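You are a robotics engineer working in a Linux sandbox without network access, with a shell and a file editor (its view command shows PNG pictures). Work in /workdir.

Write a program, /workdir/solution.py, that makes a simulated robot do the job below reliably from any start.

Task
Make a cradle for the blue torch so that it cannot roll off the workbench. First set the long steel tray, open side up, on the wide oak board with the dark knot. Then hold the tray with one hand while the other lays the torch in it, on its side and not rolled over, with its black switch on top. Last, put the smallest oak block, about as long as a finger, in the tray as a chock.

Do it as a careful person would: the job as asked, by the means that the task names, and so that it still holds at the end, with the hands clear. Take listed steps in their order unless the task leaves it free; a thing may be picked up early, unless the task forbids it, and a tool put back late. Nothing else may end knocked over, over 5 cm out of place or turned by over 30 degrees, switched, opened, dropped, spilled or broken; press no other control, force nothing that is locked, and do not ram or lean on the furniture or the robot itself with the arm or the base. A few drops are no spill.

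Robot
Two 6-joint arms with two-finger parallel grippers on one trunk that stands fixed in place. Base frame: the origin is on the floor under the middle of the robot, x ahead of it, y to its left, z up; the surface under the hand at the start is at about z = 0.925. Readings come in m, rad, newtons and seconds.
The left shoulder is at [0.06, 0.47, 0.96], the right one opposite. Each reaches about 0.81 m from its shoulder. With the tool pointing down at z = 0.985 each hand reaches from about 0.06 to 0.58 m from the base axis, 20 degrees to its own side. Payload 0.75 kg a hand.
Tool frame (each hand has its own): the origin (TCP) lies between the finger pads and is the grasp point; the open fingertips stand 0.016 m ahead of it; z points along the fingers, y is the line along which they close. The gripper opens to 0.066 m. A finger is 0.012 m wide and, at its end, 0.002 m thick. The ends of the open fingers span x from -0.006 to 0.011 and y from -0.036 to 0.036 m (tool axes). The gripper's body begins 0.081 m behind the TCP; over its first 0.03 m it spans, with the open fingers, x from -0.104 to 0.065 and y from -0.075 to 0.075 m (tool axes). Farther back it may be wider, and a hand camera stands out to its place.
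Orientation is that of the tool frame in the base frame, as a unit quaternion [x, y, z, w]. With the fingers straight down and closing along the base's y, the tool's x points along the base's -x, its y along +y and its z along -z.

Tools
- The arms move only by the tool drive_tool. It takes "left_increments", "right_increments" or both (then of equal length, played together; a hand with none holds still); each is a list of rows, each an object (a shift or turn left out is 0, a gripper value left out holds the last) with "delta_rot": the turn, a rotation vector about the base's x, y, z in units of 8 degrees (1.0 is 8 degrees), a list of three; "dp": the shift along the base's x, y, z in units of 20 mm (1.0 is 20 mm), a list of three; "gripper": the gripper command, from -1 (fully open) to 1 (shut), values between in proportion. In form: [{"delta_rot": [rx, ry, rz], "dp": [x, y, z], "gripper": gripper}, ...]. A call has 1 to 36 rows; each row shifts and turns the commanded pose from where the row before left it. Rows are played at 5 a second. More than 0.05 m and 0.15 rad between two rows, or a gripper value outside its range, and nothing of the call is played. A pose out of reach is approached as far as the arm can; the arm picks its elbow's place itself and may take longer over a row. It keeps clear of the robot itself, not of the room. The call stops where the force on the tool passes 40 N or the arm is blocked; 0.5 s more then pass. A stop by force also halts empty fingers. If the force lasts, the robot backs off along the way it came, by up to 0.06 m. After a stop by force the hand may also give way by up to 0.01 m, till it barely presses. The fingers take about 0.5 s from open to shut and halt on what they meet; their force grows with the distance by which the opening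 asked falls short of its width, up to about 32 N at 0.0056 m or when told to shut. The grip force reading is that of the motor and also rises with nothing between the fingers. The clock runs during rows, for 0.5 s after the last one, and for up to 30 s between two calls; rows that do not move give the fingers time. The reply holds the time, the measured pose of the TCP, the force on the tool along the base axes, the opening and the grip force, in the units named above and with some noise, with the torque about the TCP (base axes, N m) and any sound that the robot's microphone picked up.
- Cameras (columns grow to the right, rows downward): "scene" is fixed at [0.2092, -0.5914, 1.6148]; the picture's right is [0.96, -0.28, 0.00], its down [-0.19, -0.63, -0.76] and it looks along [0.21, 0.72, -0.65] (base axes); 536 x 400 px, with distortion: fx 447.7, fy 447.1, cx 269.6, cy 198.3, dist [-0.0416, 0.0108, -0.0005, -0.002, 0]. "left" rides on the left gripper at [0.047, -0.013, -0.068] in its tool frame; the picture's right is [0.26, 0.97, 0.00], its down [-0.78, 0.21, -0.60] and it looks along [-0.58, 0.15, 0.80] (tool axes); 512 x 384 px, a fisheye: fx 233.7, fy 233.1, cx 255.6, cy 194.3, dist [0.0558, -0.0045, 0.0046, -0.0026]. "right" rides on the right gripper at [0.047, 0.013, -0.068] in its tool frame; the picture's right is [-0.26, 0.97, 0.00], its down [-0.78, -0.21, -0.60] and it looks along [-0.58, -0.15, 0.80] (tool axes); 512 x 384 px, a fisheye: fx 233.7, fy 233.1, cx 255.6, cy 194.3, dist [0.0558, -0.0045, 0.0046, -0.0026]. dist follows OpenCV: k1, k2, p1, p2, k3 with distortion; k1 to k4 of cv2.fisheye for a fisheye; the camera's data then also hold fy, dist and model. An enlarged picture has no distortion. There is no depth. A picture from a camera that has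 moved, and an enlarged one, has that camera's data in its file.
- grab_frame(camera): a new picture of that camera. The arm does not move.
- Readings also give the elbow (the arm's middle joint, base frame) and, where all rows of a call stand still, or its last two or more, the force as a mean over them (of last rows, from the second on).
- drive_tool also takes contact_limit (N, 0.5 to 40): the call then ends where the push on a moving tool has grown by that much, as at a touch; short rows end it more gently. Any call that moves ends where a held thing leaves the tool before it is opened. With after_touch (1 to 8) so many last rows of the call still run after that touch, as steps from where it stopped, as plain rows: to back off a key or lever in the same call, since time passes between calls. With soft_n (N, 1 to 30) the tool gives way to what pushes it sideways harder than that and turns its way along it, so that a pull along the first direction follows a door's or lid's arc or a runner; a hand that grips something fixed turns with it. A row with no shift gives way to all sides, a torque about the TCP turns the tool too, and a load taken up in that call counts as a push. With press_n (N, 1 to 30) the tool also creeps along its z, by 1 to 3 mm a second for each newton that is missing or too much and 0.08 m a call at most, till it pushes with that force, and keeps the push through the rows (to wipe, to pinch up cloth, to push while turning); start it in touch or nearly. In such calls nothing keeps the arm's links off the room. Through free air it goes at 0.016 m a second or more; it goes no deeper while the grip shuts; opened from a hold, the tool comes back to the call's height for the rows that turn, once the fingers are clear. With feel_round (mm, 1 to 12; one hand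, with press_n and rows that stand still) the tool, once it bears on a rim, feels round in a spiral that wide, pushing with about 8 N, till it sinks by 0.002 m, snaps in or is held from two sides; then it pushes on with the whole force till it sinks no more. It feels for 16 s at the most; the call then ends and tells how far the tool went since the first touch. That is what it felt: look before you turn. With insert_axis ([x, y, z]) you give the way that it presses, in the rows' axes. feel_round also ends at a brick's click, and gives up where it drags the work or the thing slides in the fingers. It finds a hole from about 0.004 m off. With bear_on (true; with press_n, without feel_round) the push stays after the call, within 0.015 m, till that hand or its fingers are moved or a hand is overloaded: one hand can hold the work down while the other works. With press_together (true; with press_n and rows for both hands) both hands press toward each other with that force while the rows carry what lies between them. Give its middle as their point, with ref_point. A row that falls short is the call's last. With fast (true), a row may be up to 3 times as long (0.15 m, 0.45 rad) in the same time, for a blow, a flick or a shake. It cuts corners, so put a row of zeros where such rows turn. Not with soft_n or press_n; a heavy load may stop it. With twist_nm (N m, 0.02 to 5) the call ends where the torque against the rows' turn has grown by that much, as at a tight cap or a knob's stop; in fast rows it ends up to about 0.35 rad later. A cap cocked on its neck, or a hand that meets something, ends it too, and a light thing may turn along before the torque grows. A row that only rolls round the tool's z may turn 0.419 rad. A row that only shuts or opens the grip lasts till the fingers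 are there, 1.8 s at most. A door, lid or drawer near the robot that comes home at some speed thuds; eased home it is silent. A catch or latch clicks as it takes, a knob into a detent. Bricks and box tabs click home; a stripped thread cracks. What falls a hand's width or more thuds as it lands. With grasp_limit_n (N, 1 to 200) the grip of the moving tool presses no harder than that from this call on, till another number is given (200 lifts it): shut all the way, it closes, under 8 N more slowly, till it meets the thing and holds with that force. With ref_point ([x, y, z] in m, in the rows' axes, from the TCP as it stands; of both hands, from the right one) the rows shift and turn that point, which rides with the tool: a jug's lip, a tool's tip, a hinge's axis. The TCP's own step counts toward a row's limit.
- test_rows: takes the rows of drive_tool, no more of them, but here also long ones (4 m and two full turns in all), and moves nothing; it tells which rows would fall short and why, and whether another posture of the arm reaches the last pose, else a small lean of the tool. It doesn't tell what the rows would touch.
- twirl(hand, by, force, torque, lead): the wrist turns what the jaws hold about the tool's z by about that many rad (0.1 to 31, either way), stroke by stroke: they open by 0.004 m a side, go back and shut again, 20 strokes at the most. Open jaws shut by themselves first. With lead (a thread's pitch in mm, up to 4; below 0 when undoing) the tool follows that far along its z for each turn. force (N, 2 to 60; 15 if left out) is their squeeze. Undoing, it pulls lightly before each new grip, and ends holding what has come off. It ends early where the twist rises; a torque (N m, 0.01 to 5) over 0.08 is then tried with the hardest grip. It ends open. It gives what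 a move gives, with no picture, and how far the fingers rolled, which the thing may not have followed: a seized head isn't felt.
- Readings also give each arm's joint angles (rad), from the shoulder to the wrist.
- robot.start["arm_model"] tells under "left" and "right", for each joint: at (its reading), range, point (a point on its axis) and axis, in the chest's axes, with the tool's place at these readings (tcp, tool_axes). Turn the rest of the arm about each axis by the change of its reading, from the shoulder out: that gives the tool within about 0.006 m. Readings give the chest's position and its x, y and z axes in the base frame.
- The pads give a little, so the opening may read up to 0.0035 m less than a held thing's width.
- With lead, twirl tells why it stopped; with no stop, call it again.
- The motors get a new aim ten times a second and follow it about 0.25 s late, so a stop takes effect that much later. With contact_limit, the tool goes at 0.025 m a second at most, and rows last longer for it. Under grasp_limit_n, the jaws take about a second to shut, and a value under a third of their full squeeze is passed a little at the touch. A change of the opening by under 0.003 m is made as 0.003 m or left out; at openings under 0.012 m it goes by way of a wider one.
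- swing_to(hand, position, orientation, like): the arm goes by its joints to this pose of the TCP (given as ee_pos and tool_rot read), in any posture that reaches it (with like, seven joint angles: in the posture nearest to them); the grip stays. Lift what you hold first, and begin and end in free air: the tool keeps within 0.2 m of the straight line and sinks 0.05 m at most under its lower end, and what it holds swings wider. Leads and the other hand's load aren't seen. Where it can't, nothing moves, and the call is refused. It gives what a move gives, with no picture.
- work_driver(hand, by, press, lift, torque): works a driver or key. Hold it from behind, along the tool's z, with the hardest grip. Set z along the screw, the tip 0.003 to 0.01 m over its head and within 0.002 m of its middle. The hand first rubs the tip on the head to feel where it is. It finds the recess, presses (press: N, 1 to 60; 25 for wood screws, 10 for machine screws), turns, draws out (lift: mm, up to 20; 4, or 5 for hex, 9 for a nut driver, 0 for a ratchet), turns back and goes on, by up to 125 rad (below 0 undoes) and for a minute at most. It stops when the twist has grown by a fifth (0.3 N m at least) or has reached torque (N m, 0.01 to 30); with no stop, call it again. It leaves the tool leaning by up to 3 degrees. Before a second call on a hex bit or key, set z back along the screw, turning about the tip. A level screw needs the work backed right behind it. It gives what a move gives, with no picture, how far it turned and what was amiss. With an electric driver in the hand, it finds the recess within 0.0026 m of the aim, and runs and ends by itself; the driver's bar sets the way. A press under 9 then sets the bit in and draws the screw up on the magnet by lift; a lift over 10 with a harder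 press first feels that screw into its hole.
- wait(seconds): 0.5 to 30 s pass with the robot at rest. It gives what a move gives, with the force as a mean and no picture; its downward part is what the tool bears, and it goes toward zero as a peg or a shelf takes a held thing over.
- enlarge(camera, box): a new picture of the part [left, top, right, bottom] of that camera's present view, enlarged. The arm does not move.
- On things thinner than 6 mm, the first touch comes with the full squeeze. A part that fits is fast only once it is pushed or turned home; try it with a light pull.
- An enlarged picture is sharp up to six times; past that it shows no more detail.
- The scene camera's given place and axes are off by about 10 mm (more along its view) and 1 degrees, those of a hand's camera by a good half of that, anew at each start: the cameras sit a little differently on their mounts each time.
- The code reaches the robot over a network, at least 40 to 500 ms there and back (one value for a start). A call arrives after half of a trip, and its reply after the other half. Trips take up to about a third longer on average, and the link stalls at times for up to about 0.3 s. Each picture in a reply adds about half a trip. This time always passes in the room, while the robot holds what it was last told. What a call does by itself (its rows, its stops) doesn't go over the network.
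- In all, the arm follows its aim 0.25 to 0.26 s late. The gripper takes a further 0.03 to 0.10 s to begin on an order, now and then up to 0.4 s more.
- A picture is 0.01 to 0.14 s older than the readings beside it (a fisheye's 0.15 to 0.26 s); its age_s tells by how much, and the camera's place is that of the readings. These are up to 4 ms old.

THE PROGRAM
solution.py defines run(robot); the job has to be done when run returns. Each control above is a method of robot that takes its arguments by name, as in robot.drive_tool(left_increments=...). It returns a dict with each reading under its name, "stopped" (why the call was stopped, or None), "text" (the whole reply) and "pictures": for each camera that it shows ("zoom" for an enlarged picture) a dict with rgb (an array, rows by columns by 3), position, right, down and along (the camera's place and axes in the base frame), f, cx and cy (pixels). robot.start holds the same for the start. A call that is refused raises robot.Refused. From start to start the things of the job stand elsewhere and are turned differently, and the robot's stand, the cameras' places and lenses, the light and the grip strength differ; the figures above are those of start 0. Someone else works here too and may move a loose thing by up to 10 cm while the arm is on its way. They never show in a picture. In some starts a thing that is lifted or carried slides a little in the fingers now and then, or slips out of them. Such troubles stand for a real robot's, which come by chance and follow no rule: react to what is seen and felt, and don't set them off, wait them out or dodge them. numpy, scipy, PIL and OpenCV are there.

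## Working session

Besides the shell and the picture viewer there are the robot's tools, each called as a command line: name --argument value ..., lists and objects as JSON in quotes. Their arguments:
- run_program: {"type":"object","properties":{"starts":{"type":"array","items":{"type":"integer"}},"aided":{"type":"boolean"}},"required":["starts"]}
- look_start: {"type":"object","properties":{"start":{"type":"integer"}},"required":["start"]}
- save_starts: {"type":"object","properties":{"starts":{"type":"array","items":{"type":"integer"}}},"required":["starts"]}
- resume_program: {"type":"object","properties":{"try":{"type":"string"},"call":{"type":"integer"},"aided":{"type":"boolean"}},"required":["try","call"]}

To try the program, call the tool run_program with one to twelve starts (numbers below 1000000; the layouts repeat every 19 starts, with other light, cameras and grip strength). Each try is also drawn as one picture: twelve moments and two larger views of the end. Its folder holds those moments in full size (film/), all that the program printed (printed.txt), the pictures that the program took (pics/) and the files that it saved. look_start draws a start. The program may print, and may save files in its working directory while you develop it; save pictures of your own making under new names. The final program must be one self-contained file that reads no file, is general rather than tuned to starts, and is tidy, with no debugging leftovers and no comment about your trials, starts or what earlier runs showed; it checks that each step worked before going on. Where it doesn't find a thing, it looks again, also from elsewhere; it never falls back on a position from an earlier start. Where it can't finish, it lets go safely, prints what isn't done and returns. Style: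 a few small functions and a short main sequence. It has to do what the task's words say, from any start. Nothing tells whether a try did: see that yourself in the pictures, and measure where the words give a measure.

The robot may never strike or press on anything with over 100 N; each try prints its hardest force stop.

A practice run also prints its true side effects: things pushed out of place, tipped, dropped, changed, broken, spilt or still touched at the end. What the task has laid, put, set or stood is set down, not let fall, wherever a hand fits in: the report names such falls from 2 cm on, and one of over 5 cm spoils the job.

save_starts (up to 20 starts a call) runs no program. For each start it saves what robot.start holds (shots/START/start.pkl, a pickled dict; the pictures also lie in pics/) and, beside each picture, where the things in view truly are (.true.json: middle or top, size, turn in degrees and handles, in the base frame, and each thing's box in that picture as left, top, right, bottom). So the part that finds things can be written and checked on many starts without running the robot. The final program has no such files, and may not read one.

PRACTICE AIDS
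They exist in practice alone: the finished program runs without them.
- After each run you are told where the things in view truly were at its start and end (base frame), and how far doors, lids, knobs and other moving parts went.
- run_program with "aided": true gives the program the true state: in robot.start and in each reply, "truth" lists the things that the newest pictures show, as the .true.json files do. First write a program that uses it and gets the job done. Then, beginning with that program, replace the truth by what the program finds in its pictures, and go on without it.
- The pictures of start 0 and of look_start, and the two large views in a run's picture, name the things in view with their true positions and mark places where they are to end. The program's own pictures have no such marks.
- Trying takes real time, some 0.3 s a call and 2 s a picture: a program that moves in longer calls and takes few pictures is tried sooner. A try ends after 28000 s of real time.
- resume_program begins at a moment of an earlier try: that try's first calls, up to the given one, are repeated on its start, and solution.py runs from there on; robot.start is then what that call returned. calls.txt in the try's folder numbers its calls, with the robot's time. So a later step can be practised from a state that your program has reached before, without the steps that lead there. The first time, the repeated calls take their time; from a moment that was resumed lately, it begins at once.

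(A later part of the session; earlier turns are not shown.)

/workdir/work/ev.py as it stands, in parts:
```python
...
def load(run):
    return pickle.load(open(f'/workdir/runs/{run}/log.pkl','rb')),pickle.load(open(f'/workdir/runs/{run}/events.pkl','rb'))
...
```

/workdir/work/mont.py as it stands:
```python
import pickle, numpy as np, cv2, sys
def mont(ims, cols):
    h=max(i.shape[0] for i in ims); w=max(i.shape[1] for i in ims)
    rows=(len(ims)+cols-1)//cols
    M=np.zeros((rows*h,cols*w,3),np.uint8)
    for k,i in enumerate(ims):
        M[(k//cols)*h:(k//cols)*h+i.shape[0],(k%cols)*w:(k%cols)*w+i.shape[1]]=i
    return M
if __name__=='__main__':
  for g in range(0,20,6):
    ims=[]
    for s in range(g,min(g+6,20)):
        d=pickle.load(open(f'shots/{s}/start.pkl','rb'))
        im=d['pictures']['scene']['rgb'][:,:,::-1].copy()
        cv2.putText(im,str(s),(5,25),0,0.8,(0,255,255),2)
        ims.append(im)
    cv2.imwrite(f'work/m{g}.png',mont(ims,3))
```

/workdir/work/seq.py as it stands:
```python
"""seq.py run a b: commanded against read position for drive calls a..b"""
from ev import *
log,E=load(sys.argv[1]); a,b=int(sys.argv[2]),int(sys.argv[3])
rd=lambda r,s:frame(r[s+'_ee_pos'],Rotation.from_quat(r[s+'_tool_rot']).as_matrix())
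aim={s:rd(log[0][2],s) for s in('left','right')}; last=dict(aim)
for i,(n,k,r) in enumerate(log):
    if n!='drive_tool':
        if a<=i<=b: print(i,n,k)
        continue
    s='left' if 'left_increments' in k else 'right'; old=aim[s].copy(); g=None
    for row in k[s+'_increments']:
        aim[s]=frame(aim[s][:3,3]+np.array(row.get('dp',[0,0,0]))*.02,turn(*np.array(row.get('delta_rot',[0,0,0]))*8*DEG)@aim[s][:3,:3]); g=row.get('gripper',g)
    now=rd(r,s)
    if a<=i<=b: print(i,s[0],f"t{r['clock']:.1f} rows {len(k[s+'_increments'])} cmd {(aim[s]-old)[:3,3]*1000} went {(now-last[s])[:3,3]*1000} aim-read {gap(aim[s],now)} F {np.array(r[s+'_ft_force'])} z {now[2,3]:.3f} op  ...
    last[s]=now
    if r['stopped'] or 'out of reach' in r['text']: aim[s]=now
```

```bash
cd /workdir; sed -n '/^\[219\]/,$p' runs/016_start31/trace.txt | grep -v "still board\|l find\|l down\|r find tray\|HOLD\|Trying" | cut -c1-140 | head -34; sed -n '/^\[97\]/,$p' runs/016_start7/trace.txt | grep block | head -4| cut -c1-140; sed -n '/^\[144\]/,$p' runs/016_start5/trace.txt | grep block | head -6 | cut -c1-140; cd work; python3 seq.py 016_start7 91 98 | cut -c1-150; python3 seq.py 016_start5 139 145 | cut -c1-150; SC=0.85 COLS=3 python3 ev.py 016_start31 146 148 150 155 157 159
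```

```text
[219] r find torch (0.409,-0.298,z0.925 y45 r0 p-0) m0.92 s0.99 st0.1 T(0.416,-0.312,z0.910 y48 t108)
[219] roll None
[221] r find torch (0.409,-0.294,z0.925 y45 r0 p-0) m0.96 s0.96 st0.2 T(0.416,-0.312,z0.910 y48 t108)
[221] roll 105
[221] plan torch c88.6 x-8 x0 hd-3 p49 r0 hold x30 hd-0 p30 r-20
[221] plan regrip x-20 hd-0 p0 r30 -> x-20 hd-0 p0 r-30
[224] r find torch (0.408,-0.297,z0.925 y45 r0 p-0) m0.85 s1.00 st0.3 T(0.416,-0.312,z0.910 y48 t108)
[226] r find torch (0.408,-0.297,z0.925 y45 r0 p-0) m0.87 s0.96 st0.2 T(0.416,-0.312,z0.910 y48 t108)
[233] r down [-0.3  0.3  1.8]mm [ 0.2 -0.2 -0.3]deg aim -5 open 0.0468
[234] r clasp torch 0.0291 rel [-20.5  -4.1  28.6] x-20 hd-0 p-0 r30
[234] handy (0.408,-0.297,z0.925 y41 r0 p-0)
   STOP 235 stopped in row 6 (right hand): the held thing left the tool; the commanded pose is now the measured one
[235] TROUBLE carry the torch slipped out of the fingers
[246] r find torch (0.373,-0.286,z0.925 y54 r0 p-0) m0.92 s0.97 st0.5 T(0.378,-0.298,z0.925 y53 t0)
[246] roll -2
[246] plan torch c0.0 x-8 x-6 hd0 p45 r12 hold x30 hd-0 p30 r-20
[249] r find torch (0.373,-0.285,z0.925 y54 r0 p-0) m0.50 s0.99 st0.1 T(0.378,-0.298,z0.925 y53 t0)
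[251] r find torch (0.373,-0.285,z0.925 y54 r0 p-0) m0.63 s0.98 st0.6 T(0.378,-0.298,z0.925 y53 t0)
[254] r down [ 0.6 -0.6 -0.6]mm [-0.3 -0.   0.1]deg aim -7 open 0.0501
[255] r clasp torch 0.0286 rel [-6.8 -2.2 24.9] x-7 hd-0 p45 r10
[264] l clasp tray 0.0028 rel [30.6 61.4 19.7] x31 hd0 p30 r-20
[268] r air torch (0.486,-0.045,z1.007 y14 r-1 p0) guess (0.485,-0.044,z1.008 y15 r-1 p1) m0.43 s0.75 st0.1 T(0.494,-0.059,z1.009 y13 t0)
[277] r down [1.7 0.3 1.3]mm [ 0.8 -1.2 -0.1]deg aim -9 open 0.0280
[288] r find torch (0.492,-0.043,z0.967 y13 r0 p-0) m0.85 s0.92 st0.1 T(0.502,-0.058,z0.967 y12 t0)
[288] roll -3
[290] r find block (0.521,-0.301,z0.925 y39 r0 p-0) m0.73 s0.73 st0.1 T(0.526,-0.315,z0.925 y39 t0)
[290] plan block c0.5 x-10 hd-0 p35 r0
[293] r find block (0.520,-0.300,z0.925 y39 r0 p-0) m0.59 s1.00 st0.1 T(0.526,-0.315,z0.925 y39 t0)
[296] r find block (0.520,-0.301,z0.925 y39 r0 p-0) m0.82 s1.00 st0.2 T(0.526,-0.315,z0.925 y39 t0)
[299] r down [1.  0.5 0.3]mm [-0.   0.1  0. ]deg aim -4 open 0.0501
[300] r clasp block 0.0288 rel [-8.4  0.2 24.2] x-8 hd-0 p35 r0
[304] r air block (0.447,-0.004,z1.010 y12 r-2 p-1) guess (0.445,-0.005,z1.010 y12 r-1 p-0) m0.57 s0.88 st0.1 T(0.459,-0.018,z1.011 y11 t1)
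[304] still tray True
[307] r down [1.7 0.6 0.7]mm [ 0.2 -0.3  0.1]deg aim 0 open 0.0288
[108] r find block (0.486,-0.234,z0.925 y18 r0 p-0) m0.89 s0.89 st0.5 T(0.483,-0.228,z0.925 y-162 t0)
[108] plan block c0.4 x-8 hd-0 p30 r0
[111] r find block (0.487,-0.235,z0.925 y18 r0 p-0) m0.87 s0.95 st0.3 T(0.483,-0.228,z0.925 y-162 t0)
[114] r find block (0.487,-0.235,z0.925 y18 r0 p-0) m0.96 s0.96 st0.5 T(0.483,-0.228,z0.925 y-162 t0)
[144] TROUBLE clasp the right hand missed the block
Trying again: the right hand missed the block.
[158] r find block (0.638,-0.324,z0.925 y14 r0 p-0) m0.72 s0.72 st0.2 T(0.643,-0.327,z0.925 y13 t0)
[158] plan block c0.3 x-8 hd-0 p30 r0
[161] r find block (0.641,-0.328,z0.925 y14 r0 p-0) m0.86 s0.97 st0.5 T(0.643,-0.327,z0.925 y13 t0)
[163] r find block (0.641,-0.328,z0.925 y13 r0 p-0) m0.99 s0.99 st0.5 T(0.643,-0.327,z0.925 y13 t0)
91 r t170.0 rows 6 cmd [  1.2   1.2 -49.4] went [  0.   -0.3 -38. ] aim-read [ 2.1  4.4 -4.7]mm [-1.   0.2 -0.5]deg F [1.9 1.1 6.1] z 0.977 op 0.0498 
92 r t171.3 rows 3 cmd [  1.5   0.7 -11.4] went [ -0.7  -0.7 -16.6] aim-read [4.3 5.8 0.5]mm [-0.5 -0.3 -0.5]deg F [-12.  -11.1  -2.5] z 0.960 op 0.04
93 r t172.4 rows 2 cmd [2.1 1.4 5.2] went [1.  1.7 3.7] aim-read [5.3 5.5 2. ]mm [-0.4 -0.6 -0.4]deg F [-12.1  -9.6  -2.4] z 0.964 op 0.0498   
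94 r t173.8 rows 3 cmd [ 1.1 -0.2 -9.5] went [ 3.4  2.6 -2.2] aim-read [ 3.   2.7 -5.3]mm [-0.6 -0.1 -0.8]deg F [0.6 1.9 6.7] z 0.962 op 0.0498   
95 r t175.6 rows 5 cmd [ -2.3  -3.  -14.3] went [-0.4 -1.7 -8.2] aim-read [  1.1   1.4 -11.4]mm [-0.9  1.1 -1.2]deg F [ 3.7  3.8 11.9] z 0.954 op 0.04
96 r t176.9 rows 3 cmd [-1.8 -1.6 -6.1] went [-0.5 -0.4 -0.5] aim-read [ -0.1   0.2 -17. ]mm [-1.   2.1 -1.9]deg F [ 0.4  2.1 11.2] z 0.953 op 0.0496 
97 r t178.3 rows 3 cmd [ 0.  0. 13.] went [-2.9 -2.   0. ] aim-read [ 2.8  2.2 -4. ]mm [-0.6  0.6 -1. ]deg F [-7.6 -5.3  2. ] z 0.953 op 0.0496   
98 r t180.0 rows 3 cmd [0. 0. 0.] went [ 0.  -0.1  0. ] aim-read [ 2.8  2.3 -4. ]mm [-0.6  0.6 -1. ]deg F [-0.3 -0.7  5.5] z 0.953 op 0.0656 g-0.99  
139 grab_frame {'camera': 'right'}
140 r t265.5 rows 6 cmd [  1.    1.7 -43.6] went [  2.1   2.3 -41. ] aim-read [  0.7  -0.3 -13.6]mm [-1.5  0.6 -0.2]deg F [1.6 1.9 6.5] z 0.971 op 0.0
141 r t267.0 rows 4 cmd [ -1.1  -0.7 -13.6] went [ -1.9  -2.  -14.2] aim-read [  1.6   1.  -13. ]mm [-1.2  0.3 -0.3]deg F [2.5 0.6 7.5] z 0.957 op 0.0
142 r t268.3 rows 3 cmd [ 0.8  1.3 -6.4] went [ 0.8  0.6 -5.5] aim-read [  1.6   1.6 -13.9]mm [-1.1  0.3 -0.4]deg F [1.2 0.7 6.6] z 0.951 op 0.0499   
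143 r t269.4 rows 2 cmd [0.  0.  9.9] went [-2.1 -1.2 -1. ] aim-read [ 3.7  2.8 -3. ]mm [-0.7 -0.6 -0.3]deg F [-10.   -4.8  -5.6] z 0.950 op 0.0499   
144 r t271.1 rows 3 cmd [0. 0. 0.] went [-0.1  0.9  0.8] aim-read [ 3.8  1.9 -3.8]mm [-0.8 -0.6 -0.2]deg F [-8.9 -3.8 -4.4] z 0.951 op 0.0000 g1.00  
145 r t272.6 rows 3 cmd [0. 0. 0.] went [0.4 0.4 0.8] aim-read [ 3.4  1.5 -4.6]mm [-0.8 -0.6 -0.2]deg F [-9.1 -3.5 -4.3] z 0.952 op 0.0161 g0.52  
```

View /workdir/work/s.png

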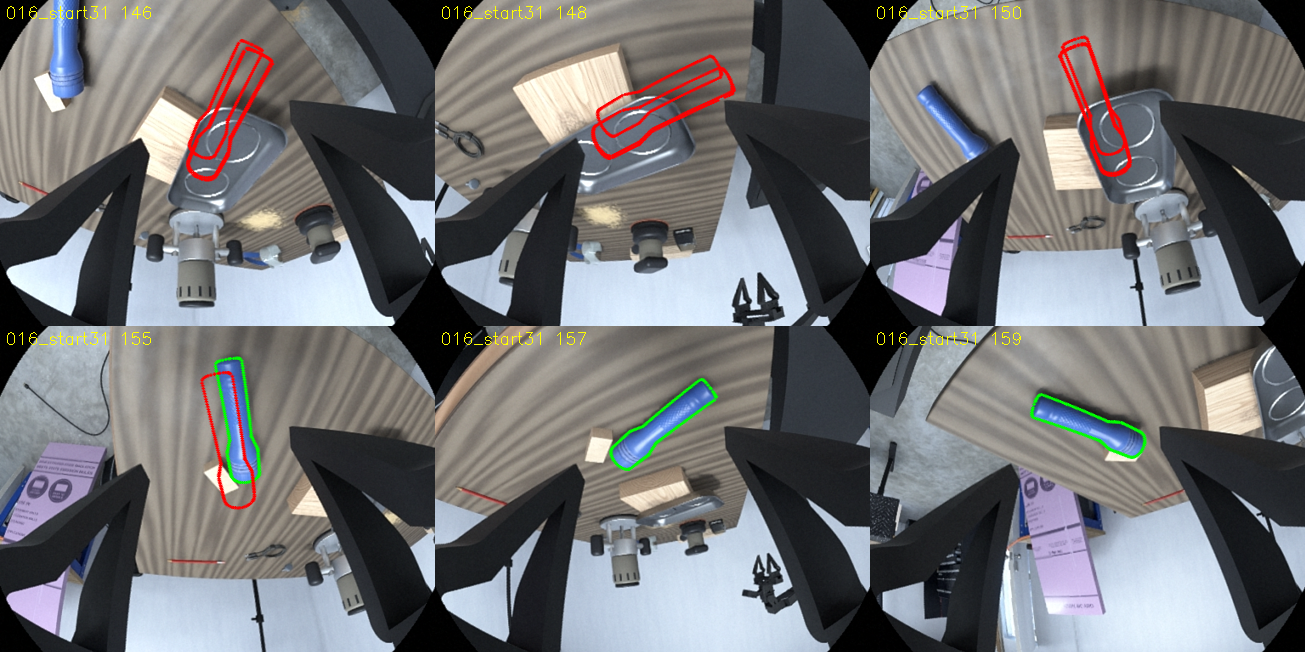

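```bash
cd /workdir/work; python3 - <<'E'
import glob,pickle
for run_ in sorted(glob.glob('/workdir/runs/01[5-9]_*')):
    log=pickle.load(open(run_+'/log.pkl','rb'))
    for i,(n,k,r) in enumerate(log):
        if r.get('stopped') and 'left the tool' in r['stopped']:
            s='left' if 'left_increments' in k else 'right'
            print(run_[-11:],i,s,[ (log[j][2].get(s+'_opening'),log[j][2].get(s+'_finger_force')) for j in (i-1,i,i+1)], 'dz',round(r[s+'_ee_pos'][2]-[l for l in log[:i] if s+'_ee_pos' in l[2]][-1][2][s+'_ee_pos'][2],3), [l for l in r['text'].split('\n') if 'sound' in l or 'thud' in l])
    for i,(n,k,r) in enumerate(log):
        if k.get('grasp_limit_n')==6: print('   hold force',r['left_finger_force'],r['left_opening'],end=' '); break
    print()
E
```

```text
   hold force 14.1 0.0027 
   hold force 15.1 0.0027 
015_start17 24 left [(0.0025, 32.7), (0.0, 25.6), (0.0, 26.0)] dz 0.054 []
015_start17 47 left [(0.0025, 32.9), (0.0, 25.8), (0.0, 26.0)] dz 0.061 []
   hold force 15.8 0.0028 
   hold force 6.5 0.0031 
   hold force 6.2 0.003 
   hold force 6.9 0.003 
   hold force 7.9 0.003 
   hold force 8.2 0.0029 
016_start14 24 left [(0.003, 23.3), (0.0, 17.7), (0.0, 17.6)] dz 0.01 []
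   hold force 7.3 0.003 
   hold force 3.7 0.0031 
   hold force 16.2 0.0026 
   hold force 5.8 0.0029 
   hold force 4.5 0.003 
016_start31 131 right [(0.0283, 33.3), (0.0, 24.8), (0.0, 24.7)] dz 0.016 []
016_start31 235 right [(0.0291, 33.4), (0.0, 25.1), (0.016, 0.2)] dz 0.046 []
   hold force 7.4 0.0028 
016_start36 65 right [(0.0281, 25.0), (0.0, 16.8), (0.0161, 0.1)] dz 0.079 []
016_start36 103 right [(0.0293, 25.0), (0.0, 17.6), (0.0161, 0.1)] dz 0.08 []
016_start36 146 right [(0.0288, 25.2), (0.0, 18.0), (0.0, 18.4)] dz 0.052 []
   hold force 5.9 0.0029 
/016_start5 24 left [(0.0028, 21.7), (0.0, 18.0), (0.0, 17.8)] dz 0.052 []
/016_start5 118 right [(0.029, 22.2), (0.0, 16.5), (0.0161, 0.1)] dz 0.096 []
   hold force 7.0 0.003 
   hold force 5.7 0.0027 
/016_start8 26 left [(0.0024, 25.8), (0.0, 20.4), (0.0, 20.6)] dz 0.053 []
/016_start8 137 right [(0.028, 25.8), (0.0, 17.8), (0.016, 0.0)] dz 0.082 []
   hold force 6.6 0.0028 
```

```bash
cd /workdir/work; python3 seq.py 016_start31 130 134 | cut -c1-150; python3 seq.py 016_start14 22 25 | cut -c1-150;  python3 - <<'E'
import glob,pickle,re
for run_ in sorted(glob.glob('/workdir/runs/01[3-9]_*')):
    log=pickle.load(open(run_+'/log.pkl','rb')); t=open(run_+'/trace.txt').read()
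    f=[max(r.get(s+'_finger_force',0) for n,k,r in log) for s in ('left','right')]
    print(run_[-11:],f,'slips',t.count('TROUBLE carry the'),'tray',re.findall(r'air tray.* (t\d+)\)',t),re.findall(r'l clasp tray (\S+) rel \[.* (\S+)\] x-?[01] ',t),'torch',re.findall(r'air torch.* (t\d+)\)',t))
E
```

```text
130 r t232.4 rows 9 cmd [  2.1  -2.5 106.2] went [ 1.  -4.2 87.1] aim-read [ 2.4  2.1 13.2]mm [ 0.2 -2.4 -0.7]deg F [  0.1   1.8 -12.9] z 1.028 op 0.0
131 r t234.9 rows 16 cmd [ -0.6 215.   12.7] went [-1.  86.8 16.4] aim-read [  2.8 130.3   9.5]mm [  2.5  -3.3 -19. ]deg F [-2.9  0.3 -2.6] z 1.045 op
132 r t239.2 rows 18 cmd [  2.5 124.1  -5.1] went [  1.  122.7  -5.8] aim-read [1.5 1.4 0.7]mm [0.6 0.3 0.1]deg F [ -7.4 -15.2  -4.9] z 1.039 op 0.000
133 r t240.6 rows 3 cmd [0. 0. 0.] went [ 0.1  0.4 -0.3] aim-read [1.4 1.  1. ]mm [0.6 0.2 0.1]deg F [ -6.5 -13.2  -4. ] z 1.039 op 0.0160 g0.52  
134 r t242.1 rows 4 cmd [-0.6 -1.9 29.2] went [ 2.4 -0.7 18.3] aim-read [-1.6 -0.2 11.9]mm [ 1.4 -0.2  0.2]deg F [-2.7 -6.5 -7.6] z 1.057 op 0.0160   
22 l t44.6 rows 3 cmd [0. 0. 0.] went [ 0.2  0.3 -0.4] aim-read [ 1.9 -1.8 -5.8]mm [0.4 0.4 0.1]deg F [1.2 0.6 9. ] z 0.952 op 0.0025 g1.00  
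23 l t46.7 rows 7 cmd [-2.1  1.3 82. ] went [-2.4  0.7 55. ] aim-read [ 2.3 -1.2 21.2]mm [-0.6 -2.6  0.2]deg F [  1.3  -0.4 -12.2] z 1.006 op 0.0030  
24 l t48.5 rows 18 cmd [-105.1 -220.6   -0.6] went [-11.2 -36.4  10. ] aim-read [ -91.6 -185.4   10.5]mm [-1.1 -0.4 33.5]deg F [ 4.8 -2.2  3.6] z 1.01
25 l t54.8 rows 28 cmd [ -88.4 -181.9    3.3] went [ -89.4 -180.2    4.9] aim-read [ 1.  -1.7 -1.6]mm [-0.8  0.4  0.2]deg F [-10.6  15.8  -5.6] z 1.02
013_start16 [33.5, 33.5] slips 0 tray ['t3'] [('0.0027', '23.7')] torch ['t4']
/013_start9 [31.1, 31.2] slips 0 tray ['t3'] [('0.0024', '23.4')] torch ['t2']
/014_start0 [33.0, 32.5] slips 0 tray ['t3'] [('0.0024', '22.4')] torch ['t2']
014_start12 [21.5, 21.7] slips 0 tray ['t3'] [('0.0027', '23.2')] torch ['t3']
014_start18 [27.3, 27.5] slips 0 tray ['t1'] [('0.0027', '25.2')] torch ['t2']
/014_start9 [31.0, 31.6] slips 0 tray ['t4'] [('0.0024', '23.5')] torch ['t2']
/015_start1 [33.8, 33.7] slips 0 tray ['t3'] [] torch ['t1']
015_start11 [33.4, 33.6] slips 0 tray ['t3'] [('0.0024', '23.7')] torch ['t4']
015_start17 [33.3, 33.4] slips 2 tray ['t0'] [('0.0025', '23.7'), ('0.0025', '23.3'), ('0.0026', '23.7')] torch ['t2']
/015_start2 [27.4, 27.5] slips 0 tray ['t3'] [] torch ['t1']
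/015_start4 [26.4, 26.6] slips 0 tray ['t3'] [('0.0026', '23.7')] torch ['t2']
/015_start6 [21.4, 21.7] slips 0 tray ['t9'] [('0.0027', '22.4')] torch ['t5']
016_start10 [32.5, 32.6] slips 0 tray ['t2'] [('0.0025', '23.3')] torch ['t0']
016_start13 [33.8, 34.0] slips 0 tray ['t3'] [('0.0026', '24.2')] torch ['t4']
016_start14 [23.3, 23.7] slips 1 tray ['t1'] [('0.0025', '24.3'), ('0.0027', '23.6')] torch ['t1']
016_start15 [33.5, 33.4] slips 0 tray ['t3'] [('0.0024', '23.1')] torch ['t1']
016_start25 [33.2, 33.7] slips 0 tray ['t4'] [('0.0026', '23.7')] torch ['t5', 't4']
016_start29 [25.2, 25.5] slips 0 tray ['t3'] [('0.0026', '24.3')] torch ['t3']
/016_start3 [33.4, 33.5] slips 0 tray ['t2'] [('0.0025', '24.3')] torch ['t8']
016_start31 [33.2, 33.8] slips 2 tray ['t2'] [('0.0025', '24.9')] torch ['t49', 't2', 't167', 't122', 't0']
016_start36 [25.4, 25.6] slips 3 tray ['t4'] [('0.0024', '23.9')] torch ['t3', 't5']
/016_start5 [22.3, 22.8] slips 2 tray ['t4'] [('0.0028', '23.2'), ('0.0028', '23.2')] torch ['t6']
/016_start7 [26.2, 26.6] slips 0 tray ['t3'] [('0.0026', '24.1')] torch ['t1']
/016_start8 [26.6, 26.8] slips 2 tray ['t7'] [('0.0024', '24.5'), ('0.0024', '23.8')] torch ['t8', 't3']
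```

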